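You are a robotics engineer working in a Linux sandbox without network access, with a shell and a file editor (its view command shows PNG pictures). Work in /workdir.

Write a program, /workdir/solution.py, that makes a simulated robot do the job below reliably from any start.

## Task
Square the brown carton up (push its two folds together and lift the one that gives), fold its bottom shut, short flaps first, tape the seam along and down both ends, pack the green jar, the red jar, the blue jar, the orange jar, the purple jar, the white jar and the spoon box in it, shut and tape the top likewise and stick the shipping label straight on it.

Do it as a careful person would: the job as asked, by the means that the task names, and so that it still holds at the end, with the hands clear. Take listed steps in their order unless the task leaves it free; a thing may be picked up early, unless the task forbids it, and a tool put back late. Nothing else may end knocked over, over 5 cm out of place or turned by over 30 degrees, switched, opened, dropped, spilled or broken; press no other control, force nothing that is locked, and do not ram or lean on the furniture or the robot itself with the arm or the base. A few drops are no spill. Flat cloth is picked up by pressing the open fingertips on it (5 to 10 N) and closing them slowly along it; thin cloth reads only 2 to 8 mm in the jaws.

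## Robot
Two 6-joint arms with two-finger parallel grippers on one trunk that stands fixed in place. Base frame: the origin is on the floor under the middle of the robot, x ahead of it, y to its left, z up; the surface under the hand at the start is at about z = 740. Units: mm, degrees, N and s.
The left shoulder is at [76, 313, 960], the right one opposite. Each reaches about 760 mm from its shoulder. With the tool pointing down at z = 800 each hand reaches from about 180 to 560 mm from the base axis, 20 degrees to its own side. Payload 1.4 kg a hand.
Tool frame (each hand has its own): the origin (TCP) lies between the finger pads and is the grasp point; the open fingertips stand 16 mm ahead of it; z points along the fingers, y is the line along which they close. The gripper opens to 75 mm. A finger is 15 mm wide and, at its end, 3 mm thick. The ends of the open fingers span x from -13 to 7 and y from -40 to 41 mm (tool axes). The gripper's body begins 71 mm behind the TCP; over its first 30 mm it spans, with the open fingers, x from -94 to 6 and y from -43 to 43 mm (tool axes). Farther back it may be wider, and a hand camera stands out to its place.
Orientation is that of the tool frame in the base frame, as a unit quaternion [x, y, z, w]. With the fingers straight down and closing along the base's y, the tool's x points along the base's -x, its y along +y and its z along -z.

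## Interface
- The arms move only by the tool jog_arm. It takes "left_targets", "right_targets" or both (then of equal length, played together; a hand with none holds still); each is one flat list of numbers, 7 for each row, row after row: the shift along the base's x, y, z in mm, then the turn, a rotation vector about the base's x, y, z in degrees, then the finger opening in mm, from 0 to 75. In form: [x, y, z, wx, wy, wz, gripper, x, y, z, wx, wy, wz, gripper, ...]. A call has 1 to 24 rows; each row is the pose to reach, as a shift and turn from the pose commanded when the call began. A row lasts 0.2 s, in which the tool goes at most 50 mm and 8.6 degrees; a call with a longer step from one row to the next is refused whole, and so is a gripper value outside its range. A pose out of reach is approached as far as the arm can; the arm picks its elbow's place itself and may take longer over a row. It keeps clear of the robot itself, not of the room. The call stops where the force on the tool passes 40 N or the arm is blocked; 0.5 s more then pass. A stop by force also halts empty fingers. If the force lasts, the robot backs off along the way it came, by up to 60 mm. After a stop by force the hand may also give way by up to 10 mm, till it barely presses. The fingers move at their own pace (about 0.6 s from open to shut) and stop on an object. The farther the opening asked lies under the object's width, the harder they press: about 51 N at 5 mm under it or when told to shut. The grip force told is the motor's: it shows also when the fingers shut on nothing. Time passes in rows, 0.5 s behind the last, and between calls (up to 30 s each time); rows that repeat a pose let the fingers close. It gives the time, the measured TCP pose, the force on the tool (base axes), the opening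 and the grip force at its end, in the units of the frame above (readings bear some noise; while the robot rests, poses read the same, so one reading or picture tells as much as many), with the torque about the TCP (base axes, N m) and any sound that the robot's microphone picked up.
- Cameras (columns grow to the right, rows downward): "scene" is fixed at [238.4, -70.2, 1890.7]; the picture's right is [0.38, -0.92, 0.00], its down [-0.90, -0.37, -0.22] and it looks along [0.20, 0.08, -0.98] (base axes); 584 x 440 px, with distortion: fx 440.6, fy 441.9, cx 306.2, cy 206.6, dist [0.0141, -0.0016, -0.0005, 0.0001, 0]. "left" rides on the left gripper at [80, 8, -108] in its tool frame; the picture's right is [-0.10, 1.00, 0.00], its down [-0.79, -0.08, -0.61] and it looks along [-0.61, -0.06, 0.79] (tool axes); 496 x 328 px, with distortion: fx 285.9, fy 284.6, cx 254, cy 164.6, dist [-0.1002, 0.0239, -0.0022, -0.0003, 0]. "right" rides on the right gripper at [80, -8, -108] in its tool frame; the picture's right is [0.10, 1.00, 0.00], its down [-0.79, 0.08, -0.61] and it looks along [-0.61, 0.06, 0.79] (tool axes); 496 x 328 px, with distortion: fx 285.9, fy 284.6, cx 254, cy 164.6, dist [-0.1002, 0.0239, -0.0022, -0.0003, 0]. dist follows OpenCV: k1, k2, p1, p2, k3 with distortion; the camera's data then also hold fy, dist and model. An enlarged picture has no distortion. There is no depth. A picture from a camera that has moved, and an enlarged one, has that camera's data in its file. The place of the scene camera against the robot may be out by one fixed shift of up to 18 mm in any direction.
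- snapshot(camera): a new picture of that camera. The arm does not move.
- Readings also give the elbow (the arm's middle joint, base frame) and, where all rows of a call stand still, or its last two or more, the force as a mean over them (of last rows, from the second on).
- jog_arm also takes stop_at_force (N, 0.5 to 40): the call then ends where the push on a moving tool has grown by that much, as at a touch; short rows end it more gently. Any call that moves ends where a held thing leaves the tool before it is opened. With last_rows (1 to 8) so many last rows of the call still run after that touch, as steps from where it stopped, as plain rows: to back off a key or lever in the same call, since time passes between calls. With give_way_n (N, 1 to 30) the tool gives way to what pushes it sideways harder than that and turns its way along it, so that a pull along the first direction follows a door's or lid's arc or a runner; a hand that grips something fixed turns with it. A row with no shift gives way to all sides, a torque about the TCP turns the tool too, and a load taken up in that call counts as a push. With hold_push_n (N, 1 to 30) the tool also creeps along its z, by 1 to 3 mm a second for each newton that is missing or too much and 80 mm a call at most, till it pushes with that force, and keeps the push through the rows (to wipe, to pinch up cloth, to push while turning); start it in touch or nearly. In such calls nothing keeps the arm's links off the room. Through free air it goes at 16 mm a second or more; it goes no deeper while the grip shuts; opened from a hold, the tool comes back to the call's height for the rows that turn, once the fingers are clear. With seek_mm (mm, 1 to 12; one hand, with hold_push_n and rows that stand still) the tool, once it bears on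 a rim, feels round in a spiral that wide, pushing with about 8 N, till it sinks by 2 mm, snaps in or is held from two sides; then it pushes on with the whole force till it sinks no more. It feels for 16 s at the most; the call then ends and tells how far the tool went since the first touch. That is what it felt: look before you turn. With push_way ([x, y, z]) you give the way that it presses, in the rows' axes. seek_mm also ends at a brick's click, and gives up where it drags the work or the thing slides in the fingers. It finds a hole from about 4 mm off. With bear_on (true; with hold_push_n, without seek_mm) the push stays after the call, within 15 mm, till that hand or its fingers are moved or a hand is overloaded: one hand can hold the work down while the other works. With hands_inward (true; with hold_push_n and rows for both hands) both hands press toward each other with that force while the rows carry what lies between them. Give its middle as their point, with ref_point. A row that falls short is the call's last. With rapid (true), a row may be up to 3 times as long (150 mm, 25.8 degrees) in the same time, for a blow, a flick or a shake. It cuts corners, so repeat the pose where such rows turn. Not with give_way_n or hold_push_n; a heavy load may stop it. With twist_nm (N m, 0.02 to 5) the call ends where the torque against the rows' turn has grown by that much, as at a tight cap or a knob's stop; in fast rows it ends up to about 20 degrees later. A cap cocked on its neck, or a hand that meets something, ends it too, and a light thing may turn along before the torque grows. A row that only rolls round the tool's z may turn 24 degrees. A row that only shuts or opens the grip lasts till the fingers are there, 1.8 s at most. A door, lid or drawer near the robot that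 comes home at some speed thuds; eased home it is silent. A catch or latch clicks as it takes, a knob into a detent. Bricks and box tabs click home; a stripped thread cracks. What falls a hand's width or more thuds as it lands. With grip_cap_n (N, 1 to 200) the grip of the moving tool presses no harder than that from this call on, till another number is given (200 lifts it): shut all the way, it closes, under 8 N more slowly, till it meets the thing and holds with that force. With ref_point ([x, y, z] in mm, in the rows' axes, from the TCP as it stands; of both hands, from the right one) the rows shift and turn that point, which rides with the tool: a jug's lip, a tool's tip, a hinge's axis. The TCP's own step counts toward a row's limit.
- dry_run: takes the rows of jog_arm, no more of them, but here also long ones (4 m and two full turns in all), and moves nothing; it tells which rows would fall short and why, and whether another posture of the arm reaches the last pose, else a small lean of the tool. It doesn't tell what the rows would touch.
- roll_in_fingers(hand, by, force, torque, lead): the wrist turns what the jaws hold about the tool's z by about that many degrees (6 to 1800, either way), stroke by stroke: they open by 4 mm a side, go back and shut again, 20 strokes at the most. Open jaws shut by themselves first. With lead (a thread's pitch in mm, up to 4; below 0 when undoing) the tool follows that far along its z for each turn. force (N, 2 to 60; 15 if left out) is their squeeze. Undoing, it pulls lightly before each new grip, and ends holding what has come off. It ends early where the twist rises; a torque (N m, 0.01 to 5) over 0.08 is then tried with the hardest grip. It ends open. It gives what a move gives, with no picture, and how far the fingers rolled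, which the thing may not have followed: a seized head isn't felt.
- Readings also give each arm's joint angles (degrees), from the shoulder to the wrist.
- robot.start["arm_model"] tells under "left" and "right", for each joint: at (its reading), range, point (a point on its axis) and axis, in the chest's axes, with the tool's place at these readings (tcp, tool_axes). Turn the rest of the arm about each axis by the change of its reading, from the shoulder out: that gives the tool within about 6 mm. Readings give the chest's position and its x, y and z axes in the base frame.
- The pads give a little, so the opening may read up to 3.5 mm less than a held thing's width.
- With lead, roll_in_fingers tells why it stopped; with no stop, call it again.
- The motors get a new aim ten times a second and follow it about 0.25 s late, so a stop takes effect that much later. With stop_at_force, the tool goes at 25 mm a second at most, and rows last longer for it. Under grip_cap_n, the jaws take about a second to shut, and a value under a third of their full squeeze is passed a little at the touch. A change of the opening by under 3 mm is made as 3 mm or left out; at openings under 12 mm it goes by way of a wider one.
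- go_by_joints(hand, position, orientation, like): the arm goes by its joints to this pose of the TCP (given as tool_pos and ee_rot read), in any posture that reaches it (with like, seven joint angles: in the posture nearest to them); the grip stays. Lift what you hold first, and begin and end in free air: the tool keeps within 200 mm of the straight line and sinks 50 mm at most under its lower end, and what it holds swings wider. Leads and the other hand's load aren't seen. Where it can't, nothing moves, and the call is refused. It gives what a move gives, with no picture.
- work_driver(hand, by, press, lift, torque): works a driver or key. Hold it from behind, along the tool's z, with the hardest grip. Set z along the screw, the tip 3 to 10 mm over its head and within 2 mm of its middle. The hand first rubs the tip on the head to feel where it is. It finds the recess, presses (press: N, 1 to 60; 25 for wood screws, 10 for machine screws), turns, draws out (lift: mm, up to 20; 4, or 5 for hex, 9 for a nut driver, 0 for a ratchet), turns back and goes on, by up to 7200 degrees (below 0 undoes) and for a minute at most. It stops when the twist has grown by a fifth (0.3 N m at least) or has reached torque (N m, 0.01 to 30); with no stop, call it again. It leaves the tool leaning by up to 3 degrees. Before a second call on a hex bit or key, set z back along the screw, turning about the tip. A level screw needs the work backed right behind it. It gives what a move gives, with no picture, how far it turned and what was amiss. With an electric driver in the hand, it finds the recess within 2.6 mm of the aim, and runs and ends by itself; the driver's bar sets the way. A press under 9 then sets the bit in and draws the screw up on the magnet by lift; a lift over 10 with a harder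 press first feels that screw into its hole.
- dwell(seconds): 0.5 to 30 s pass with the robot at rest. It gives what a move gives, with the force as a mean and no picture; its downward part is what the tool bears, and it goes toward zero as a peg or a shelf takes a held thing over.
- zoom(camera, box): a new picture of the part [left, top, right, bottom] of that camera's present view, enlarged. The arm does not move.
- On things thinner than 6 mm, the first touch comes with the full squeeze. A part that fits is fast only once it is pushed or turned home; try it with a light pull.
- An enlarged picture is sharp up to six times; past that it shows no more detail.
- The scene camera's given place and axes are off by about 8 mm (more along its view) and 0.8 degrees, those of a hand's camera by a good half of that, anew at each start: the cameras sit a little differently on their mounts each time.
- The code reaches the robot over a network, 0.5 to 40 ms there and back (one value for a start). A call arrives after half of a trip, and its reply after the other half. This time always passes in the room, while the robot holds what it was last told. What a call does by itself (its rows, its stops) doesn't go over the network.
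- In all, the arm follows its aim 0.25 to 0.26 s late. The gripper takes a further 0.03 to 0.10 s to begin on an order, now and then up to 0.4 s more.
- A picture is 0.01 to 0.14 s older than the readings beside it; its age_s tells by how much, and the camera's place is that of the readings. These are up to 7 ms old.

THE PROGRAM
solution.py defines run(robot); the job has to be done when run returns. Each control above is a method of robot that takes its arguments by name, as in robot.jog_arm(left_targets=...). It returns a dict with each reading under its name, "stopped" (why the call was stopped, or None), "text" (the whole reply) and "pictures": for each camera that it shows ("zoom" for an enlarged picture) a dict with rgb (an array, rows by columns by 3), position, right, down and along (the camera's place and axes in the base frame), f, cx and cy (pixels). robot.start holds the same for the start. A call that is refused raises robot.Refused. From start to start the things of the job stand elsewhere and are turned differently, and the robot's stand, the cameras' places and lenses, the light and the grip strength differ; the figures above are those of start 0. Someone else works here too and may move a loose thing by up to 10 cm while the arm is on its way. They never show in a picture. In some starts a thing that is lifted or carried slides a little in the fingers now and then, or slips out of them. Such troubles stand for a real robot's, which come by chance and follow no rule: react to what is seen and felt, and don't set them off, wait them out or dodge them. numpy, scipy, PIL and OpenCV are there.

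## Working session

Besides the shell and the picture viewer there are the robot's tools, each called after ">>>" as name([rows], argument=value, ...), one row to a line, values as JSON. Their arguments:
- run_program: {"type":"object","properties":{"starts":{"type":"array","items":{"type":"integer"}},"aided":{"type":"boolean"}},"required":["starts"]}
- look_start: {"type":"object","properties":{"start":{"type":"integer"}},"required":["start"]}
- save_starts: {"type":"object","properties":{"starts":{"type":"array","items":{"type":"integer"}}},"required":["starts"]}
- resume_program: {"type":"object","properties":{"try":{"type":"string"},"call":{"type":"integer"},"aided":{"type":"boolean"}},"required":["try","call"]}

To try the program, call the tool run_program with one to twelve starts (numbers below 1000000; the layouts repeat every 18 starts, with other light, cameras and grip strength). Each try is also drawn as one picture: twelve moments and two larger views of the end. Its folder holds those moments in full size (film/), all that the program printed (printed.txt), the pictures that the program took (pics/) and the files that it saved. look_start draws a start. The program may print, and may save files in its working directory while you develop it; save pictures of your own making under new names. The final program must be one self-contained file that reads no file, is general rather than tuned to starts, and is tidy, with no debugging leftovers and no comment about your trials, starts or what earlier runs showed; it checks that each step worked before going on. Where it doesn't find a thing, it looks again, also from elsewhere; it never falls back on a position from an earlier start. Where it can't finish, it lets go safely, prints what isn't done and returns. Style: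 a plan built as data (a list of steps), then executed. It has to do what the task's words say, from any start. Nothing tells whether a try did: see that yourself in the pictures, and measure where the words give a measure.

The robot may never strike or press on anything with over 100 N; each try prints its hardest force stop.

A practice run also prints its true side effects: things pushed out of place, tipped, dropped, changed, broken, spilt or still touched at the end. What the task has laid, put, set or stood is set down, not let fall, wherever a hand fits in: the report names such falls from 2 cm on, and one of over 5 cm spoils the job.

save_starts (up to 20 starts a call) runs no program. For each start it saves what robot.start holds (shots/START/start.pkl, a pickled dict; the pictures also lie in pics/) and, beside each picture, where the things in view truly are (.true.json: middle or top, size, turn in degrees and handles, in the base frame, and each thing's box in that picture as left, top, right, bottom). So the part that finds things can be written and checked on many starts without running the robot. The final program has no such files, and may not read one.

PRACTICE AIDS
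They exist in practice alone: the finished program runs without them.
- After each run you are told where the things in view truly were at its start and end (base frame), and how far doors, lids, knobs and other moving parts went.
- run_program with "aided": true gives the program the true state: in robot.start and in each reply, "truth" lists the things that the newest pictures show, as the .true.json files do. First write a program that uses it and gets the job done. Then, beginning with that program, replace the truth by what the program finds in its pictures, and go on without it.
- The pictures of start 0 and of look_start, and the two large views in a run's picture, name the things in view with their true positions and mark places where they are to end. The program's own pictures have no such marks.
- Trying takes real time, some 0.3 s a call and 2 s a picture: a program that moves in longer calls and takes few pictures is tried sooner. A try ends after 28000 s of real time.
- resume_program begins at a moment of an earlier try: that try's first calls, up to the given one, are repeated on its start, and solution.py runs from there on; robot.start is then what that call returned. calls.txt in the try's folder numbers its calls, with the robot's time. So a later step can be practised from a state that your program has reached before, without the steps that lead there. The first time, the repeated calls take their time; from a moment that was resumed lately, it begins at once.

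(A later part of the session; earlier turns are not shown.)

```bash
cd /workdir; cat src/m_fold.py
```

```text
# ---------------------------------------------------------------------------------------------
# Squaring, turning and folding the carton
# ---------------------------------------------------------------------------------------------

# Stages of squaring: opening angle, squeezing force, slide to the right, lift of the left fold.
SQUEEZE = ((2, 0, 0, 0), (2, 19, 0, 0), (8, 19, 0, 0), (16, 17, 0, 0), (30, 13, 0, 0), (40, 9, 0, 4),
           (50, 7, 0, 14), (60, 5.5, 0, 26), (70, 4.5, 60, 28), (80, 4, 130, 28), (90, 3.5, 130, 16),
           (100, 3, 130, 5))
CAGE = 34
PRESS_SPOTS = (-100, -85, -70, -57, -33, -17, 0, 17, 33, 57, 70, 85, 100)


def inset(x):
    """How far the edge of the flat sleeve stands back at this place: the flaps are narrower."""
    return CARD * (np.abs(x) > LONG_WALL / 2)


def cage_point(angle, lean):
    """Where the lower fingertip goes: on the fold at first, later with the corner between the jaws."""
    share = np.clip((angle - 30) / 40, 0, 1)
    rise = 0.7 + share * (CARD - CAGE * sin(lean) - 0.7)
    steep = np.maximum(angle, 70)
    return right_fold(angle) + vec(0, -share * (CARD + rise * cos(steep)) / sin(steep), rise)


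def square_up(cell, base):
    """Opens the flat sleeve, carries it clear of the jars and over-folds it so that it stays square.

    `base` is the frame of its lower long wall, y toward the left fold. Returns its new frame.
    """
    left, right = cell.arms['left'], cell.arms['right']
    angle, force, slide, lift = np.array(SQUEEZE, float).T
    bases = base @ shift(0, -slide - LONG / 2, 0) @ rot(X, atan2(lift, LONG)) @ shift(0, LONG / 2, 0)
    rest = base @ shift(0, -slide[-1], 0)
    sleeve = sleeve_solids(bases, angle)
    early = np.clip((60 - angle) / 30, 0, 1)

    c = choices(x=PRESS_SPOTS, lean=(24, 30), late=(36, 48), out=(0, 14), spin=(0, 25, 50))
    lean = c.lean + (c.late - c.lean) * np.clip((angle - 55) / 35, 0, 1)
    attitude = rot(X, -lean) @ rot(Y, -c.out) @ rot(Z, c.spin) @ DOWN
    corners = vec(np.array([-5, -5, 6, 6]), np.array([-3, 3, -3, 3]), TIP)
    tips = along(attitude[:, :1], corners)
    lead = np.exp(-tips[..., 1:2]) / np.exp(-tips[..., 1:2]).sum(1, keepdims=True)
    contact = (lead * corners).sum(1, keepdims=True)
    height = np.maximum(2.8, 0.7 + along(attitude[:, :1], contact)[..., 2] - tips[..., 2].min(1, keepdims=True))
    lefts = shift(at(bases, vec(c.x, LONG / 2 - inset(c.x) * early, height)) - place(base)) @ base
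    lefts = lefts @ attitude @ shift(-contact)
    cost = np.abs(c.x + 10) / 150 + (height - 2.8) / 3
    n = best(*(option[:2] for option in cell.options('left', lefts, 0, cost, without=['carton'], touched=sleeve)))
    left.contact, left_x = contact[n, 0], c.x[n, 0]
    left_way = lefts[n]

    c = choices(x=PRESS_SPOTS, lean=(16, 22), out=(0, 8, 16))
    right.contact = vec(-3, -CAGE / 2, TIP)
    attitude = rot(X, c.lean) @ rot(Y, -c.out) @ DOWN @ shift(-right.contact)
    rights = bases @ shift(cage_point(angle, c.lean) + vec(c.x, inset(c.x) * early, 0)) @ attitude
    over = np.array([100, 110, 120, 128, OVERFOLD])
    overs = rest @ shift(cage_point(over, c.lean) + vec(c.x, 0, 0)) @ attitude
    joint, free = cell.room('right', rights, CAGE, without=['carton'])
    joint = np.minimum(joint, joint_room(right.joints_for(overs)).min(-1))
    cost = np.abs(c.x - left_x) / 150 + np.abs(c.x + 10) / 300 + c.out / 100
    n = best(*zip(merit(joint, free) - cost.ravel(), itertools.count()))
    right_way, over_way = rights[n], overs[n]

    line = unit(at(left_way, left.contact) - at(right_way, right.contact)) * force[:, None]
    outward = along(base, Y)

    def stand(away, up=(0, 0)):
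        return {'left': Aim(shift(away * outward + up[0] * Z) @ left_way[0], 0),
                'right': Aim(shift(-away * outward + up[1] * Z) @ right_way[0], CAGE)}

    def squeeze(*stages, up=(0, 0)):
        cell.move(speed=14, hold=1,
                  left=[Aim(shift(up[0] * Z) @ left_way[k], 0, -line[k]) for k in stages],
                  right=[Aim(shift(up[1] * Z) @ right_way[k], CAGE, line[k]) for k in stages])
        return norm(at(left.pose, left.contact) - at(right.pose, right.contact))

    for hand, aim in stand(6, (70, 70)).items():
        cell.travel(hand, aim.pose, aim.opening)
    for up in ((0, 0), (-0.5, -1.5), (0, 1.5), (1.5, 0), (1.5, 3), (0, -3)):
        cell.move(speed=18, hold=1, **stand(6, up))
        cell.move(hold=1, **stand(-1.5, up))
        shut = squeeze(1, up=up); cell.st()
        if squeeze(2, 3, 4, up=up) < shut - 5 or 'FAKE' in globals():
            break
        squeeze(3, 2, 1, 0, up=up)
    else:
        raise Trouble('the sleeve did not open')
    squeeze(5, 6, 7); cell.st(); cell.ang()
    squeeze(8, 9); cell.st(); cell.ang()
    squeeze(10, 11); cell.st(); cell.ang()
    cell.move(hold=1, right=Aim(None, CAGE, line[-1] - 3 * Z))
    cell.move(left=[Aim(shift(along(base, step)) @ left_way[-1]) for step in ((0, 25, 30), (0, 100, 130))])
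    cell.move(speed=14, right=[Aim(pose, CAGE, -Z) for pose in over_way[1:]])
    cell.press('right', -Z, 7)
    cell.call('dwell', seconds=4)
    cell.move(speed=14, right=[Aim(shift(0, 0, 3) @ pose) for pose in (*over_way[-2::-1], right_way[-2])]
              + [Aim(shift(along(base, (0, -25, 45))) @ right_way[-2])])
    left.contact = right.contact = TIP * Z
    cell.things['carton'] = sleeve_solids(rest, 90)
    return rest


def carry_way(cell, start, goal):
    """The poses of a carried box, and of the frame in which the hands pinch it.

    A box that is tipped over is set on its edge and pivots the last part between the fingertips.
    A packed one is too heavy for them and slides.
    """
    above, below = (LONG_WALL / 2 + max(CARD, FLAP * cos(flaps[1])) for flaps in (cell.upper, cell.lower))
    outline = box_outline(above, below)
    tipping = wrap(atan2(*goal[2, 1:3]) - atan2(*start[2, 1:3]))
    pinch = shift(0, 0, (above - below) / 7 if abs(tipping) > 45 else (5 if cell.packed else 25) * start[2, 2])
    balance = atan2((goal @ pinch)[2, 3] - TABLE, (start @ pinch)[2, 3] - TABLE)
    pivots = tipping / 90 * (68 - balance) * np.linspace(1, 0, 4)
    landing = goal @ rot(X, -pivots)
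    edge = outline[carried(landing[0], outline)[:, 2].argmin(), :3]
    landing = shift(at(goal, edge) - at(landing, edge)) @ landing
    flight = blend(start, landing[0], np.linspace(0, 1, 5))
    flight = shift(0, 0, TABLE + (0 if cell.packed else 18) - carried(flight, outline)[..., 2].min(-1)) @ flight
    boxes = np.array([start, *flight, *landing])
    return boxes, boxes @ pinch @ rot(X, np.r_[np.zeros(6), pivots - pivots[0]])


def hug_end(hand, way):
    """Which end wall of the box is this hand's: +1 or -1 along its x."""
    return 1 if (along(way[3], X) @ Y > 0) == (hand == 'left') else -1


def hug_options(cell, hand, boxes, pinches):
    """Ways for the edge of a hand's shut fingertips to press on its end wall all along a carry."""
    end = hug_end(hand, boxes)
    c = choices(spin=range(0, 360, 10), tilt=(-56, -46, -32, 32, 46, 56))
    grasp = (shift(end * (LONG / 2 + CARD), 0, 0) @ rot(Y, -90 * end) @ rot(Z, c.spin) @ rot(X, c.tilt)
             @ shift(-1, -3 * np.sign(c.tilt), -TIP))
    off = shift(18 * end, 0, 0)
    poses = np.array([pinches[0] @ off, *pinches, pinches[-1] @ off]) @ grasp
    return cell.options(hand, poses, 0, without=['carton'],
                        touched=box_solids(np.array([boxes[0], *boxes, boxes[-1]]), cell.upper, cell.lower))


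def plan_carry(cell, start, goal):
    """The merit of a carry, and the box's way with the best pair of grips."""
    boxes, pinches = carry_way(cell, start, goal)
    score, grips = cell.pair(*(hug_options(cell, hand, boxes, pinches) for hand in HANDS))
    return score, (boxes, grips)


def carry(cell, goal):
    """Takes the box between the fingertips of both hands to another pose on the table."""
    way, grips = best(plan_carry(cell, cell.box, goal))
    print([(grips[h].merit.round(2), grips[h].way[0][:3, 2], grips[h].way[-1][:3, 2]) for h in HANDS])
    for hand in HANDS:
        cell.travel(hand, grips[hand].way[0], 0)
    squeeze = 9 if cell.packed else 7
    aims = {hand: [Aim(pose, 0, -squeeze * hug_end(hand, way) * along(box, X))
                   for pose, box in zip(grips[hand].way[1:], way)] for hand in HANDS}
    cell.move(speed=12, **{hand: [Aim(aims[hand][0].pose), aims[hand][0]] for hand in HANDS})
    for part in (slice(1, 3), slice(3, 6), slice(6, None)):
        cell.move(speed=18, hold=1, **{hand: aims[hand][part] for hand in HANDS})
        cell.st('carried'); cell.snap('scene'); cell.ang()
    cell.move(speed=15, **{hand: [Aim(pose) for pose in grips[hand].way[-2:]] for hand in HANDS})
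    cell.set_box(goal)


def flap_ways(box, side, angles, offset=0, face=1, opening=0, radius=48, stances=None):
    """Ways for a fingertip to push one flap through these angles, and their costs; each begins off the flap.

    It pushes on the outer face (`face` 1) or the inner one (-1). Open fingers straddle the wall.
    """
    flaps = rot(X, -np.array([angles[0], *angles], float))
    c = stances or choices(spin=range(0, 360, 180 if opening else 30), lean=range(-30, 46, 15),
                           tilt=range(-45, 46, 15), yaw=(0,))
    finger = vec(1, np.where(c.spin < 180, 1, -1), 1)
    edges = finger * (FINGER_EDGES + opening / 2 * Y)
    edges = edges if opening else np.concatenate([edges, edges * vec(1, -1, 1)], 1)
    skin = -CARD * (face > 0)
    poses = (shift(at(flaps, vec(offset, skin, radius))) @ rot(Z, c.yaw) @ rot(X, face * c.lean) @ rot(Y, c.tilt)
             @ rot(Z, c.spin) @ DOWN @ shift(-finger * vec(1, opening / 2, TIP)))
    local = at((inv(flaps) @ poses)[:, :, None], edges[:, None])
    sunk = np.where(local[..., 2] < FLAP, face * (local[..., 1] - skin), 0).max(-1)
    back = sunk + 16 * (np.arange(len(flaps)) == 0)
    cost = norm(vec(c.lean, c.tilt, c.yaw)).ravel() / 300 + sunk.max(-1) / 60
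    return hinge(box, side) @ shift(-face * back[..., None] * along(flaps, Y)) @ poses, cost


def flap_options(cell, hand, poses, opening, cost, moving, own):
    """The feasible ones of such ways, with the flaps `moving` by them, the hand's `own` among these."""
    solids = box_solids(cell.box, [moving.get(side, angle) for side, angle in enumerate(cell.upper)])[:8]
    return cell.options(hand, poses, opening, cost, without=['carton'], pushed=[solids[side] for side in own],
                        touched=[solid for side, solid in enumerate(solids) if side not in own])


def sides_by_hand(box, sides):
    """Which of two opposite flaps each hand takes."""
    left_first = place(hinge(box, sides[0]))[1] > place(hinge(box, sides[1]))[1]
    return dict(zip(HANDS, sides if left_first else sides[::-1]))


def plan_flaps(cell, pair, angles, **how):
    """Ways for both hands to push two opposite flaps at once, in line with each other."""
    moving, plans = {side: np.array([angles[0], *angles]) for side in pair}, []
    for offset in (0, -35, 35):
        options = {}
        for hand, side in sides_by_hand(cell.box, pair).items():
            poses, cost = flap_ways(cell.box, side, angles, offset if side < 2 else -offset, **how)
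            options[hand] = flap_options(cell, hand, poses, how.get('opening', 0), cost, moving, [side])
        score, ways = cell.pair(**options)
        plans.append((score - abs(offset) / 300, ways))
    return top(plans)


def flap_aims(cell, side, poses, angles):
    """The aims that take a flap through these angles; a crease resists evenly once it yields."""
    angles, rest, crease = np.array(angles, float), cell.upper[side], hinge(cell.box, side)
    radius = norm(at(inv(crease) @ poses[-1], TIP * Z)[1:])
    bent = np.clip((angles - rest) / (13 + abs(rest) / 2), -1, 1)
    pushes = CREASE_TORQUE * (LONG if side in LONG_FLAPS else SHORT) / radius * bent
    pushes[-1] += 4 * (side in LONG_FLAPS)
    normals = along(crease @ rot(X, -angles), Y)
    return [Aim(pose, None, push * normal) for pose, push, normal in zip(poses, pushes, normals)]


def push_flaps(cell, pair, angles, rest, **how):
    """Both hands push two opposite flaps through these angles, and let them spring back.

    A flap that is well ahead of the other goes first and is held down, to keep the box in place.
    """
    sides, ways = sides_by_hand(cell.box, pair), best(plan_flaps(cell, pair, angles, **how))
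    for hand in HANDS:
        cell.travel(hand, ways[hand].way[0], ways[hand].opening[0])
    aims = {hand: flap_aims(cell, sides[hand], ways[hand].way[1:], angles) for hand in HANDS}
    for hand in HANDS:
        if cell.upper[sides[hand]] > cell.upper[sides[OTHER[hand]]] + 30:
            cell.move(speed=14, **{hand: [*aims.pop(hand), Aim(None, None, -10 * Z)]}); cell.st("anchor"); cell.snap('scene'); cell.ang()
    cell.move(speed=12, hold=6, **aims)
    cell.st('pushed'); cell.ang()
    back = [k + 1 for k, angle in enumerate(angles) if how.get('face', 1) * (angle - rest) > -15][::-1]
    cell.move(speed=14, **{hand: [*map(Aim, ways[hand].way[back]), Aim(shift(0, 0, 60) @ ways[hand].way[back[-1]])]
                           for hand in HANDS})
    cell.set_box(upper=[rest if side in pair else angle for side, angle in enumerate(cell.upper)])


# One hand can hold both short flaps: its fingertips on the far one, the roots of its fingers on the
# near one. Stages of getting there: way from the near crease, height, and the hand's lean.
BRIDGING, BRIDGE_SPAN = ((110, 3, 30), (160, 3, 30), (162, -6, 42)), 118
FOLDING_SHORT, FOLDING_LONG = (15, 40, 65, 85, 96), (0, 8, 16, 25, 38, 52, 64, 77, 90)
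TRAPPED = 6


def plan_tuck(cell):
    """Ways for one hand to bridge the short flaps, and for the other to help and then fold a long flap."""
    sides, plans = sides_by_hand(cell.box, SHORT_FLAPS), []
    angles = (cell.upper[0], *FOLDING_SHORT)
    folding = np.array([angles[0], *angles] + [97] * len(BRIDGING))
    way, height, lean = np.array(BRIDGING, float).T
    for hand, long in itertools.product(HANDS, LONG_FLAPS):
        helper, crease = OTHER[hand], hinge(cell.box, sides[hand])
        toward = np.sign(at(inv(crease), place(hinge(cell.box, long)))[0])
        c = choices(spin=(270,), lean=lean[:1], tilt=(0,), yaw=toward * np.array((-4, 0, 6, 12)))
        offset = -25 * toward - BRIDGE_SPAN * sin(c.yaw)
        poses, cost = flap_ways(cell.box, sides[hand], angles, offset, radius=55, stances=c)
        bridge = (crease @ shift(offset, way, CARD + height) @ rot(Z, c.yaw) @ rot(X, lean) @ rot(Z, c.spin)
                  @ DOWN @ shift(5, 0, -TIP))
        moving = {side: folding for side in SHORT_FLAPS}
        bridges = flap_options(cell, hand, np.concatenate([poses, bridge], 1), 0, cost, moving, SHORT_FLAPS)
        poses, cost = flap_ways(cell.box, sides[helper], angles, -32 * toward, radius=45)
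        holds = flap_options(cell, helper, poses[:, np.minimum(range(len(folding)), len(angles))], 0, cost,
                             moving, [sides[helper]])
        score, ways = cell.pair(**{hand: bridges, helper: holds})
        if ways:
            moving = {0: 90, 2: 90, long: np.array([0, *FOLDING_LONG])}
            poses, cost = flap_ways(cell.box, long, FOLDING_LONG, radius=64)
            still = cell.arms[hand].balls(ways[hand].way[-1], 0)
            apart = gap_between(arm_balls(helper, poses[:, :TRAPPED + 1:2], 0), still).min(-1)
            cost = cost + np.where(apart > 4, np.maximum(0, 1 - apart / 25), np.inf)
            plans += [(weakest(score, push.merit), (hand, long, ways, push))
                      for push in flap_options(cell, helper, poses, 0, cost, moving, [long])[:1]]
    return top(plans)


def tuck_flaps(cell):
    """Folds the short flaps over the goods and traps them under one long flap."""
    bridger, long, ways, push = best(plan_tuck(cell))
    helper, angles = OTHER[bridger], (cell.upper[0], *FOLDING_SHORT)
    print(bridger, long, [(w.merit.round(2), w.way[0][:3, 2], w.way[0][:3, 0]) for w in (*ways.values(), push)])
    for hand in HANDS:
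        cell.travel(hand, ways[hand].way[0], 0)
    cell.move(speed=12, hold=1, **{hand: flap_aims(cell, side, ways[hand].way[1:], angles)
                                   for hand, side in sides_by_hand(cell.box, SHORT_FLAPS).items()})
    cell.st(); cell.snap('scene'); cell.ang()
    cell.move(speed=12, hold=1, **{bridger: [Aim(pose, 0, -force * Z)
                                            for pose, force in zip(ways[bridger].way[-3:], (1, 1, 5))]})
    cell.st(); cell.snap('scene'); cell.ang()
    cell.set_box(upper=(90, 0, 90, 0))
    cell.move(speed=14, **{helper: [Aim(None), Aim(shift(0, 0, 50) @ ways[helper].way[-1])]})
    cell.travel(helper, push.way[0]); cell.st(); cell.snap('scene'); cell.ang()
    aims = flap_aims(cell, long, push.way[1:], FOLDING_LONG)
    cell.move(speed=10, hold=1, **{helper: aims[:TRAPPED]}); cell.st(); cell.snap('scene'); cell.ang()
    cell.move(speed=14, **{bridger: [Aim(None), Aim(shift(0, 0, 100) @ ways[bridger].way[-1])]})
    cell.snap('scene'); cell.ang()
    cell.go_home(bridger)
    cell.move(speed=10, hold=6, **{helper: aims[TRAPPED:]}); cell.st(); cell.snap('scene'); cell.ang()
    cell.move(speed=14, **{helper: [*map(Aim, push.way[:TRAPPED - 2:-1]), Aim(shift(0, 0, 60) @ push.way[TRAPPED])]})
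    cell.set_box(upper=[90 if side in SHORT_FLAPS else 51 * (side == long) for side in range(4)])
```

```bash
cd /workdir; cat src/n_tape.py src/o_pack.py src/p_label.py
```

```text
# ---------------------------------------------------------------------------------------------
# The tape gun. Its frame lies in the middle of the handle, x toward the roller, and z is up
# while it lies on the table.
# ---------------------------------------------------------------------------------------------

GUN_LEVEL, HANDLE_WIDTH = 29, 22
ROLLER, ROLLER_RADIUS = vec(235, -32, 0), 12.5
GUN_BALLS = np.array([(x, 0, 0, 17) for x in (-42, -15, 15, 45)]
                     + [(128.7 + 34 * cos(a), 28.3 + 34 * sin(a), z, 21) for a in range(0, 360, 45) for z in (-9, 9)]
                     + [(x, y, z, 10) for x, y in ((80, -15), (150, -22), (195, -25), (222, -15), (235, -32))
                        for z in (-19, 17)])
TAPE_DOWN, ROLLER_PUSH = 52, 7.5


def gun_solids(gun):
    return [block(gun, (-58, -11, -GUN_LEVEL), (75, 11, 18)), drum(gun @ shift(128.7, 28.3, -GUN_LEVEL), 54, 60),
            block(gun, (150, -45, -GUN_LEVEL), (248, 10, 26))]


def gun_grasp(turned, lean, reach=30):
    """The tool's pose on the handle; `turned` puts the hand's camera on the roller's side."""
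    return shift(reach, 0, -19) @ rot(Y, -np.asarray(lean)) @ rot(Z, 180 * turned) @ DOWN @ shift(0, 0, -TIP)


def gun_load(grasp):
    return Load(4.6, at(inv(grasp), (120, 12, 0)), carried(inv(grasp), GUN_BALLS))


def tape_way(seam):
    """Gun poses for a strip up one end, along the seam and down the other end, and the way it presses.

    `seam` lies on the middle of the shut flaps, x in the direction of travel.
    """
    end, r = LONG / 2 + CARD, ROLLER_RADIUS
    stations = [(-end - 25, -TAPE_DOWN, 180, 92), (-end, -TAPE_DOWN, 180, 92), (-end, -7, 180, 90),
                (-end, -7, 150, 90), (7 - end, 0, 120, 90), (7 - end, 0, 90, 90), (-55, 0, 90, 90),
                (-5, 0, 90, 88), (40, 0, 90, 68), (82, 0, 90, 50), (end - 7, 0, 90, 46), (end - 7, 0, 60, 44),
                (end, -7, 30, 42), (end, -7, 0, 40), (end, -TAPE_DOWN, 0, 40), (end + 8, -TAPE_DOWN, 0, 66),
                (end + 35, -TAPE_DOWN + 10, 0, 66)]
    s, up, facing, raised = np.array(stations, float).T
    normal = vec(cos(facing), 0, sin(facing))
    guns = shift(vec(s, 0, up) + r * normal) @ rot(Y, 180 - raised) @ rot(X, -90) @ shift(-ROLLER)
    return seam @ guns, -along(seam, normal)


def gun_lifts(grasps):
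    """Ways down onto the handle for these tool poses."""
    return shift(0, 0, vec(70, 35, 0)) @ grasps


def plan_gun_turn(cell, gun, lean):
    """Where to lay the gun so that the hand can take it the other way round."""
    c = choices(turn=range(30, 100, 10), x=range(-90, 91, 30), y=range(-120, 61, 30))
    spots = gun @ shift(c.x, c.y, 0) @ rot(Z, c.turn)
    room = gap(carried(spots[:, 0], GUN_BALLS), cell.solids('table', 'gun'))
    backward = np.maximum(0, 70 - at(inv(gun) @ spots[:, 0], (128.7, 28.3, 0))[:, 0])
    cost = 2 - np.clip(room / 20, 0, 2) + backward / 20 + (np.hypot(c.x, c.y) / 800 + c.turn / 400).ravel()
    ways = np.concatenate([gun_lifts(spots @ gun_grasp(turned, turned * lean)) for turned in (0, 1)], 1)
    return spots[cell.choose('right', ways, 50, np.where(room > 8, cost, np.inf), without=['gun']).number, 0]


def take_gun(cell, gun, grasp):
    arm = cell.arms['right']
    above, _, down = gun_lifts(gun @ grasp)
    cell.travel('right', above, 50)
    cell.move(speed=15, hold=1, right=Aim(down))
    expect(abs(cell.grip('right', 0) - HANDLE_WIDTH) < 5, 'the hand missed the tape gun')
    del cell.things['gun']
    arm.load = gun_load(grasp)
    cell.move(speed=12, right=[Aim(down), Aim(above)])


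def lay_gun(cell, gun, grasp):
    arm = cell.arms['right']
    above, _, down = gun_lifts(gun @ grasp)
    cell.travel('right', above)
    cell.move(speed=10, right=[Aim(shift(0, 0, 8) @ down), Aim(down)])
    arm.load = NO_LOAD
    cell.move(hold=1, right=Aim(down))
    cell.grip('right', 50)
    cell.move(speed=20, right=Aim(above))
    cell.things['gun'] = gun_solids(gun)


def lid(box):
    """The frame in the middle of the shut upper flaps, x along the seam toward the left hand."""
    return box @ rot(Z, 90 * sides_by_hand(box, SHORT_FLAPS)['left']) @ shift(0, 0, LONG_WALL / 2 + CARD)


def lid_solid(seam):
    return block(seam, (-LONG / 2 - CARD, -SHORT / 2 - CARD, -LONG_WALL), (LONG / 2 + CARD, SHORT / 2 + CARD, 0))


# Fingertips coming down on the lid: their heights and, where each takes one of the long flaps,
# their opening and the force that the flaps need.
DESCENT, SPREAD, FLAP_SPRINGS = vec(75, 38, 25, 12, 0), vec(66, 66, 54, 46, 42), vec(0, 0, 4, 8, 11)


def press_options(cell, hand, seam, spots, opening, others):
    """Ways for fingertips to come down on one of these spots of the lid, clear of the balls `others`."""
    shut = not np.any(opening)
    c = choices(spot=range(len(spots)), spin=range(0, 360, 30 if shut else 180), lean=range(-60, 61, 15),
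                tilt=range(-60, 61, 20) if shut else (0,))
    x, y = np.array(spots, float)[c.spot.astype(int)].transpose(2, 0, 1)
    poses = seam @ shift(x, y, DESCENT) @ rot(X, c.tilt) @ rot(Y, c.lean) @ rot(Z, c.spin) @ DOWN @ shift(-1, 0, -TIP)
    nearest = spatial.cKDTree(others[..., :3].reshape(-1, 3))
    balls = arm_balls(hand, poses[:, ::4], np.max(opening))
    apart, which = nearest.query(balls[..., :3], 4)
    apart = (apart - others[..., 3].ravel()[which] - balls[..., 3:]).min((1, 2, 3))
    cost = np.hypot(c.lean, c.tilt).ravel() / 150 + np.where(apart > 10, np.maximum(0, 0.9 - apart / 35), np.inf)
    return cell.options(hand, poses, opening, cost, without=['carton'], touched=[lid_solid(seam)])


def bear_down(cell, hand, option, force, springs=(0, 0, 0, 0, 0)):
    """Comes down on the lid, which resists with the forces `springs` on the way, and stays there pressing."""
    cell.travel(hand, option.way[0], option.opening[0])
    aims = [Aim(pose, opening, -spring * Z) for pose, opening, spring in zip(option.way, option.opening, springs)]
    cell.move(speed=10, **{hand: [*aims, Aim(None, None, -0.8 * force * Z)]})
    cell.press(hand, -Z, force, most=8); cell.st('borne', [hand])
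    expect(norm(at(cell.arms[hand].pose - option.way[-1], TIP * Z)) < 18, f'the {hand} hand slid off the lid')


def let_up(cell, hand, sideways=0 * Z):
    pose = cell.arms[hand].aim
    cell.move(speed=12, **{hand: [Aim(None), Aim(shift(0, 0, 12) @ pose), Aim(shift(sideways + 60 * Z) @ pose)]})


# The left hand holds the flaps shut up to this station, and the box still from that one on.
TACKED, CROSSED = 7, 9
TAPE_GRASP, TURN_GRASP = gun_grasp(1, 20), gun_grasp(0, 0)


def plan_tape(cell):
    """The merit of taping the box where it stands, and the left hand's two holds."""
    arm, seam = cell.arms['right'], lid(cell.box)
    guns, _ = tape_way(seam)
    poses = guns @ TAPE_GRASP
    balls = np.concatenate([arm_balls('right', poses, HANDLE_WIDTH), carried(guns, GUN_BALLS)], -2)
    joints = arm.joints_for(poses)
    score = merit(joint_room(joints).min(), min(gap(balls, cell.solids('carton', 'gun')).min(),
                                                arm.trunk_room(joints).min()))
    if np.isfinite(score):
        first = press_options(cell, 'left', seam, [(72, 0), (86, 0)], SPREAD, balls[:TACKED + 1])
        second = press_options(cell, 'left', seam, [(x, -55) for x in (-40, 20, 80)], 0, balls[CROSSED:])
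        if first and second:
            return weakest(score, first[0].merit, second[0].merit), (first[0], second[0])
    return -np.inf, None


def tape(cell):
    """Runs a strip over the seam with the gun in the right hand, while the left holds the flaps down."""
    arm, seam = cell.arms['right'], lid(cell.box)
    first, second = best(plan_tape(cell))
    print([(o.merit.round(2), I(at(inv(seam) @ o.way[-1], TIP * Z)), along(inv(seam), o.way[-1][:3, 2])) for o in (first, second)])
    guns, presses = tape_way(seam)
    onward = np.cross(presses, along(seam, Y))
    forces = [0 * Z, *(ROLLER_PUSH * presses + 1.5 * onward)[1:-2], 4 * presses[-2], 0 * Z]
    aims = [Aim(gun @ TAPE_GRASP, None, force) for gun, force in zip(guns, forces)]
    bear_down(cell, 'left', first, 19, FLAP_SPRINGS); cell.snap('scene'); cell.ang()
    cell.set_box(upper=SHUT)
    cell.travel('right', shift(0, 0, 40) @ aims[0].pose)
    arm.contact = at(inv(TAPE_GRASP), ROLLER)
    cell.move(speed=12, hold=1, right=[aims[0], Aim(aims[1].pose)])
    cell.move(speed=8, hold=4, right=aims[1]); tape_rep(cell, seam, 1)
    cell.move(speed=7, hold=1, right=aims[2:TACKED + 1]); tape_rep(cell, seam, TACKED)
    let_up(cell, 'left', along(seam, 40 * X))
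    cell.go_home('left')
    cell.move(speed=9, hold=1, right=aims[TACKED + 1:CROSSED + 1]); tape_rep(cell, seam, CROSSED)
    bear_down(cell, 'left', second, 16)
    cell.move(speed=8, hold=1, right=aims[CROSSED + 1:-2]); tape_rep(cell, seam, 'down')
    cell.move(speed=8, hold=1, right=aims[-2:]); tape_rep(cell, seam, 'cut')
    arm.contact = TIP * Z
    let_up(cell, 'left')
    cell.go_home('left')
    cell.move(speed=15, right=Aim(shift(0, 0, 110) @ arm.aim))
# ---------------------------------------------------------------------------------------------
# Packing. An item's frame lies in the middle of its foot.
# ---------------------------------------------------------------------------------------------

SPOON_BOX = 'spoon box'
ITEMS = ('green jar', 'red jar', 'blue jar', 'orange jar', 'purple jar', 'white jar', SPOON_BOX)
JAR_RADIUS, JAR_HEIGHT, SPOON_SIZE = 24, 56, vec(115, 34, 32)
FLOOR = -SHORT_WALL / 2
# Where each item is lowered into the box and where it is slid to, x toward the left hand.
PATTERN = (((60, 10), (85, 27)), ((45, -20), (85, -27)), ((10, 15), (37.5, 27)), ((-3, -20), (37.5, -27)),
           ((-36, 15), (-10.5, 27)), ((-50, -20), (-10.5, -27)), ((-80, 0), (-67, 0)))


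def item_solids(name, pose):
    if name == SPOON_BOX:
        return [block(pose, SPOON_SIZE * vec(-0.5, -0.5, 0), SPOON_SIZE * vec(0.5, 0.5, 1))]
    return [drum(pose, JAR_RADIUS, JAR_HEIGHT)]


def item_balls(name):
    if name == SPOON_BOX:
        return vec(np.linspace(-42, 42, 5), 0, 17, 17)
    return vec(0, 0, vec(24, 36), 24)


def item_width(name):
    return SPOON_SIZE[1] if name == SPOON_BOX else 2 * JAR_RADIUS


Hold = namedtuple('Hold', 'lean offset depth')


def item_grasp(name, hold, tilt=0):
    """The tool's pose on an item: leaning, off its middle, the pads this deep under its top."""
    height = SPOON_SIZE[2] if name == SPOON_BOX else JAR_HEIGHT
    return (shift(-hold.offset, 0, height - hold.depth) @ rot(X, tilt) @ rot(Y, -hold.lean) @ DOWN
            @ shift(0, 0, 8 - TIP))


def packing_holds(name):
    if name == SPOON_BOX:
        return [Hold(lean, offset, 6) for lean in (-8, 0, 10, 20) for offset in (20, 32, 44)]
    return [Hold(lean, 0, 10) for lean in (-16, -8, 0, 8, 16, 24)]


def moving_holds(name):
    if name == SPOON_BOX:
        return [Hold(lean, offset, 13) for lean in (0, 15, -15, 30, 45) for offset in (0, -35, 35)]
    return [Hold(lean, 0, 18 - lean / 6) for lean in (0, 15, -15, 30, 42, 52, 58, 63)]


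def item_spins(name):
    return range(0, 360, 180 if name == SPOON_BOX else 15)


def table_options(cell, hand, name, pose, hold, taking=True):
    """Ways down to an item's place on the table, and back up. The jaws straighten a skew spoon box."""
    slack = (0, -12, 12, -25, 25) if name == SPOON_BOX and taking else (0,)
    c = choices(spin=item_spins(name), opening=(75, item_width(name) + 14), slant=(0, 0.6), skew=slack,
                tilt=slack if hold.depth > 10 else (0,))
    away = unit((place(pose) - place(cell.box)) * (X + Y))
    lifts = shift(vec(85, 45, 15, 0)[:, None] * (Z + c.slant[..., None] * away))
    offset = shift(-hold.offset, 0, 0)
    poses = lifts @ pose @ rot(Z, c.spin) @ offset @ rot(Z, c.skew) @ inv(offset) @ item_grasp(name, hold, c.tilt)
    own = gap(carried(lifts[:, :2] @ pose, item_balls(name)), cell.solids('table', name)).min(-1)
    cost = (75 - c.opening) / 60 * (1 + np.abs(c.skew)) + (np.abs(c.skew) + np.abs(c.tilt)) / 40 + c.slant / 4
    return cell.options(hand, poses, c.opening, np.where(own > 0, cost.ravel(), np.inf), without=[name])


def pack_options(cell, hand, name, hold):
    """Ways to lower an item into the box and slide it to its place, nudging its neighbours along."""
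    c = choices(spin=item_spins(name), tilt=(0, -8, 8) if name == SPOON_BOX else (0,), back=(0, -8, 12))
    floor = cell.box @ rot(Z, 90 * sides_by_hand(cell.box, SHORT_FLAPS)['left']) @ shift(0, 0, FLOOR)
    start, end = PATTERN[ITEMS.index(name)]
    entry = -60 * SIDE[hand]
    stops = np.array([(entry, 0, 175), (start[0], start[1] / 2, 100), (*start, 42), (*end, 5),
                      (*end, 3 * (name == SPOON_BOX)), (*end, 30), (end[0], 0, 90), (entry, 0, 150)])
    stops = stops - c.back[..., None] * np.isin(range(8), (1, 2))[:, None] * X
    grasp = item_grasp(name, hold, c.tilt)
    poses = floor @ shift(stops) @ rot(Z, 90 + c.spin) @ grasp
    packed = ITEMS[:ITEMS.index(name)]
    inside = [solid for other in packed for solid in cell.things[other]]
    around = cell.solids('table', name, *packed)
    fingers, own = carried(poses, finger_balls(item_width(name))), carried(poses @ inv(grasp), item_balls(name))
    free = np.min([gap(carried(poses, HAND_BODY), around + inside).min(-1), gap(fingers, around).min(-1) + 5,
                   gap(fingers[:, 2], inside) + 3, gap(own[:, 2], around + inside)], 0)
    nudge = np.maximum(0, -gap(fingers[:, 4], inside))
    merits = merit(joint_room(cell.arms[hand].joints_for(poses)).min(-1), 2 * free) - nudge / 20
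    merits = merits - np.ravel(np.abs(c.tilt) + np.abs(c.back)) / 100
    return [Option(merits[n], n, poses[n], 0) for n in np.argsort(-merits)[:1] if np.isfinite(merits[n])]


def take_item(cell, hand, name, hold, option):
    arm = cell.arms[hand]
    cell.travel(hand, option.way[0], option.opening[0])
    cell.move(speed=15, hold=1, **{hand: map(Aim, option.way[1:])})
    width = cell.grip(hand, 0); cell.st('gripped', [hand])
    expect(abs(width - item_width(name)) < 6, f'the hand missed the {name}')
    del cell.things[name]
    arm.load = Load(1.2, 0 * Z, carried(inv(item_grasp(name, hold)), item_balls(name)))
    cell.move(speed=15, **{hand: map(Aim, option.way[-2::-1])})


def leave_item(cell, hand, name, hold, way_in, opening, way_out):
    arm = cell.arms[hand]
    cell.travel(hand, way_in[0])
    cell.move(speed=18, hold=1, **{hand: map(Aim, way_in[1:-2])}); cell.st('down', [hand])
    cell.move(speed=8, hold=1, **{hand: map(Aim, way_in[-2:])}); cell.st('slid', [hand])
    arm.load = NO_LOAD
    cell.grip(hand, opening)
    cell.move(speed=15, **{hand: map(Aim, way_out)})
    cell.set_item(name, way_in[-1] @ inv(item_grasp(name, hold)))


def move_item(cell, name, suits):
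    """Sets an item down on a bare place of the table whose pose `suits` gives a good merit."""
    takes = [(options[0].merit - abs(hold.lean) / 150, hand, hold, options[0])
             for hand in HANDS for hold in moving_holds(name)
             if (options := table_options(cell, hand, name, cell.items[name], hold))]
    takes = sorted(takes, key=lambda take: -take[0])[:3]
    c = choices(x=range(200, 600, 30), y=range(-260, 480, 30), yaw=range(0, 180, 45 if name == SPOON_BOX else 180))
    spots = on_table(c.x, c.y, c.yaw)[:, 0]
    room = gap(carried(spots, item_balls(name)), cell.solids('table', name))
    costs = np.abs(norm(place(spots) - BASE['left']) - 440) / 100 + norm(place(spots) - place(cell.items[name])) / 300
    costs = np.where((room > 20) & cell.bare(place(spots)), costs - np.minimum(room, 70) / 30, np.inf)
    plans = []
    for spot in spots[np.argsort(costs)[:np.isfinite(costs).sum()]]:
        worth = suits(spot)
        plans += [(worth + score + puts[0].merit, (hand, hold, take, puts[0])) for score, hand, hold, take in takes
                  if np.isfinite(worth) and (puts := table_options(cell, hand, name, spot, hold, taking=False))]
        if len(plans) > 10:
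            break
    hand, hold, take, put = best(*plans)
    print('move', name, hand, hold, take.merit.round(2), put.merit.round(2), I(place(put.way[-1])))
    take_item(cell, hand, name, hold, take)
    leave_item(cell, hand, name, hold, put.way, put.opening[0], put.way[-2::-1])
    cell.go_home(hand)


def pack(cell, name):
    puts = [(hand, hold, options[0]) for hand in HANDS for hold in packing_holds(name)
            if (options := pack_options(cell, hand, name, hold))]
    puts = sorted(puts, key=lambda put: -put[2].merit)[:6]

    def plan_from(pose):
        return max([(put.merit + takes[0].merit, (hand, hold, takes[0], put)) for hand, hold, put in puts
                    if (takes := table_options(cell, hand, name, pose, hold))],
                   key=lambda plan: plan[0], default=(-np.inf, None))

    print(name, [(hand[0], *hold[:2], round(float(put.merit), 1)) for hand, hold, put in puts], plan_from(cell.items[name])[0])
    if puts and plan_from(cell.items[name])[0] < puts[0][2].merit + 1:
        move_item(cell, name, lambda pose: plan_from(pose)[0])
        find_items(cell)
    hand, hold, take, put = best(plan_from(cell.items[name]))
    print(hand, hold, take.merit.round(2), put.merit.round(2))
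    take_item(cell, hand, name, hold, take)
    leave_item(cell, hand, name, hold, put.way[:5], item_width(name) + 5, put.way[5:])
    cell.go_home(hand)
# ---------------------------------------------------------------------------------------------
# The label. Its frame lies in its middle, x along it from the free end toward the feeder.
# ---------------------------------------------------------------------------------------------

LABEL_LONG, LABEL_WIDE, LABEL_FREE, LABEL_LEVEL = 114, 76, 28, 75


def feeder_solids(label):
    return [block(label, (-33, -60, -LABEL_LEVEL), (85, 60, -1))]


def label_pinches():
    """Tool poses that pinch the label's free end, in a frame on the line where that end bends."""
    c = choices(y=(-20, 0, 20), swing=range(-60, 61, 15), dip=(20, 30, 40), roll=(-90, 90))
    pinches = (rot(Y, c.dip) @ shift(-16, c.y, 0) @ rot(Z, c.swing) @ rot(Y, -90) @ rot(Z, c.roll)
               @ DOWN @ shift(0, 0, -TIP))
    return pinches, (c.dip / 60 + np.abs(c.swing) / 200).ravel() - 0.6


def label_goals(box):
    """Places for the label: on one long flap, its long side along the seam."""
    return [lid(box) @ rot(Z, turn) @ shift(0, y, 0) for turn in (0, 180) for y in (-33, 33)]


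def wipe_options(cell, hand, goal, start, end):
    """Ways to stroke along the label with shut fingertips that trail behind the hand."""
    c = choices(spin=range(0, 360, 30), lean=(5, 20, 35, 50), tilt=range(-45, 46, 15))
    stops = shift(vec(start, start, start, end, end), 0, vec(50, 15, 0, 0, 50))
    poses = (goal @ stops @ rot(X, c.tilt) @ rot(Y, np.sign(end - start) * c.lean) @ rot(Z, c.spin)
             @ DOWN @ shift(-1, 0, -TIP))
    return cell.options(hand, poses, 0, np.hypot(c.lean - 25, c.tilt) / 200, without=['carton'],
                        touched=[lid_solid(lid(cell.box))])


def plan_label(cell):
    """The right hand's ways to the label and onto the box, and the left hand's hold on it."""
    pinches, cost = label_pinches()
    takes = cell.label @ shift(LABEL_FREE - LABEL_LONG / 2, 0, 2) @ pinches
    level = shift(0, 0, place(cell.label)[2] - at(takes, TIP * Z)[..., 2]) @ takes
    takes = np.concatenate([shift(along(cell.label, -35 * X)) @ level, level, takes], 1)
    taking = merit(*cell.room('right', takes, 26, without=['feeder'], touched=cell.things['feeder']))
    hanging, heights = LABEL_LONG - LABEL_FREE, vec(80, 55, 36, 18, 2)
    rolling = shift(LABEL_LONG / 2 - np.sqrt(hanging ** 2 - np.minimum(heights, 55) ** 2), 0, heights)
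    rolling = np.array([*rolling, shift(-28, 0, 4) @ rolling[-1], shift(-60, 0, 50) @ rolling[-1]])
    plans = []
    for goal in label_goals(cell.box):
        lays = cell.options('right', goal @ rolling @ pinches, 10, cost + np.maximum(0, 2 - taking),
                            without=['carton'], touched=[lid_solid(lid(cell.box))])
        wipes = wipe_options(cell, 'right', goal, -5, -LABEL_LONG / 2 - 5)
        for lay in lays[:8:2]:
            busy = arm_balls('right', lay.way[4:], 10)
            holds = press_options(cell, 'left', goal, [(45, -15), (45, 15)], 0, busy)[:10]
            score, ways = cell.pair([hold._replace(way=hold.way[-1:], opening=0, number=n)
                                     for n, hold in enumerate(holds)], wipes)
            if ways:
                plans.append((weakest(lay.merit, score),
                              (takes[lay.number], lay, ways['right'], holds[ways['left'].number])))
    return top(plans)


def stick_label(cell):
    """Peels the label off its feeder, rolls it onto the lid from its far end and strokes it down."""
    arm = cell.arms['right']
    take, lay, wipe, hold = best(plan_label(cell))
    print(lay.merit, wipe.merit, hold.merit, lay.way[-1][:3, 2], wipe.way[0][:3, 2], hold.way[0][:3, 2])
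    cell.travel('right', take[0], 26)
    cell.move(speed=10, hold=1, right=map(Aim, take[1:]))
    cell.grip('right', 0)
    cell.move(speed=10, right=[Aim(shift(along(cell.label, step)) @ take[-1]) for step in ((-5, 0, 12), (-30, 0, 100))])
    drooping = cell.label @ shift(LABEL_FREE - LABEL_LONG / 2, 0, 2) @ rot(Y, 40)
    arm.load = Load(0, 0 * Z, carried(inv(take[-1]) @ drooping, vec(vec(20, 55, 90).repeat(2), [-28, 28] * 3, 0, 15)))
    cell.travel('right', lay.way[0]); label_rep(cell, 'over')
    arm.load = NO_LOAD
    cell.move(speed=7, hold=1, right=map(Aim, lay.way[1:5])); label_rep(cell, 'laid')
    bear_down(cell, 'left', hold, 12)
    cell.grip('right', 8)
    cell.move(speed=7, right=map(Aim, lay.way[5:])); label_rep(cell, 'out')
    cell.travel('right', wipe.way[0], 0)
    cell.move(speed=8, right=[Aim(pose, 0, -force * Z) for pose, force in zip(wipe.way, (0, 0, 4, 4, 0))])
    label_rep(cell, 'wiped')
    cell.go_home('right')
    let_up(cell, 'left')
    cell.go_home('left')
```

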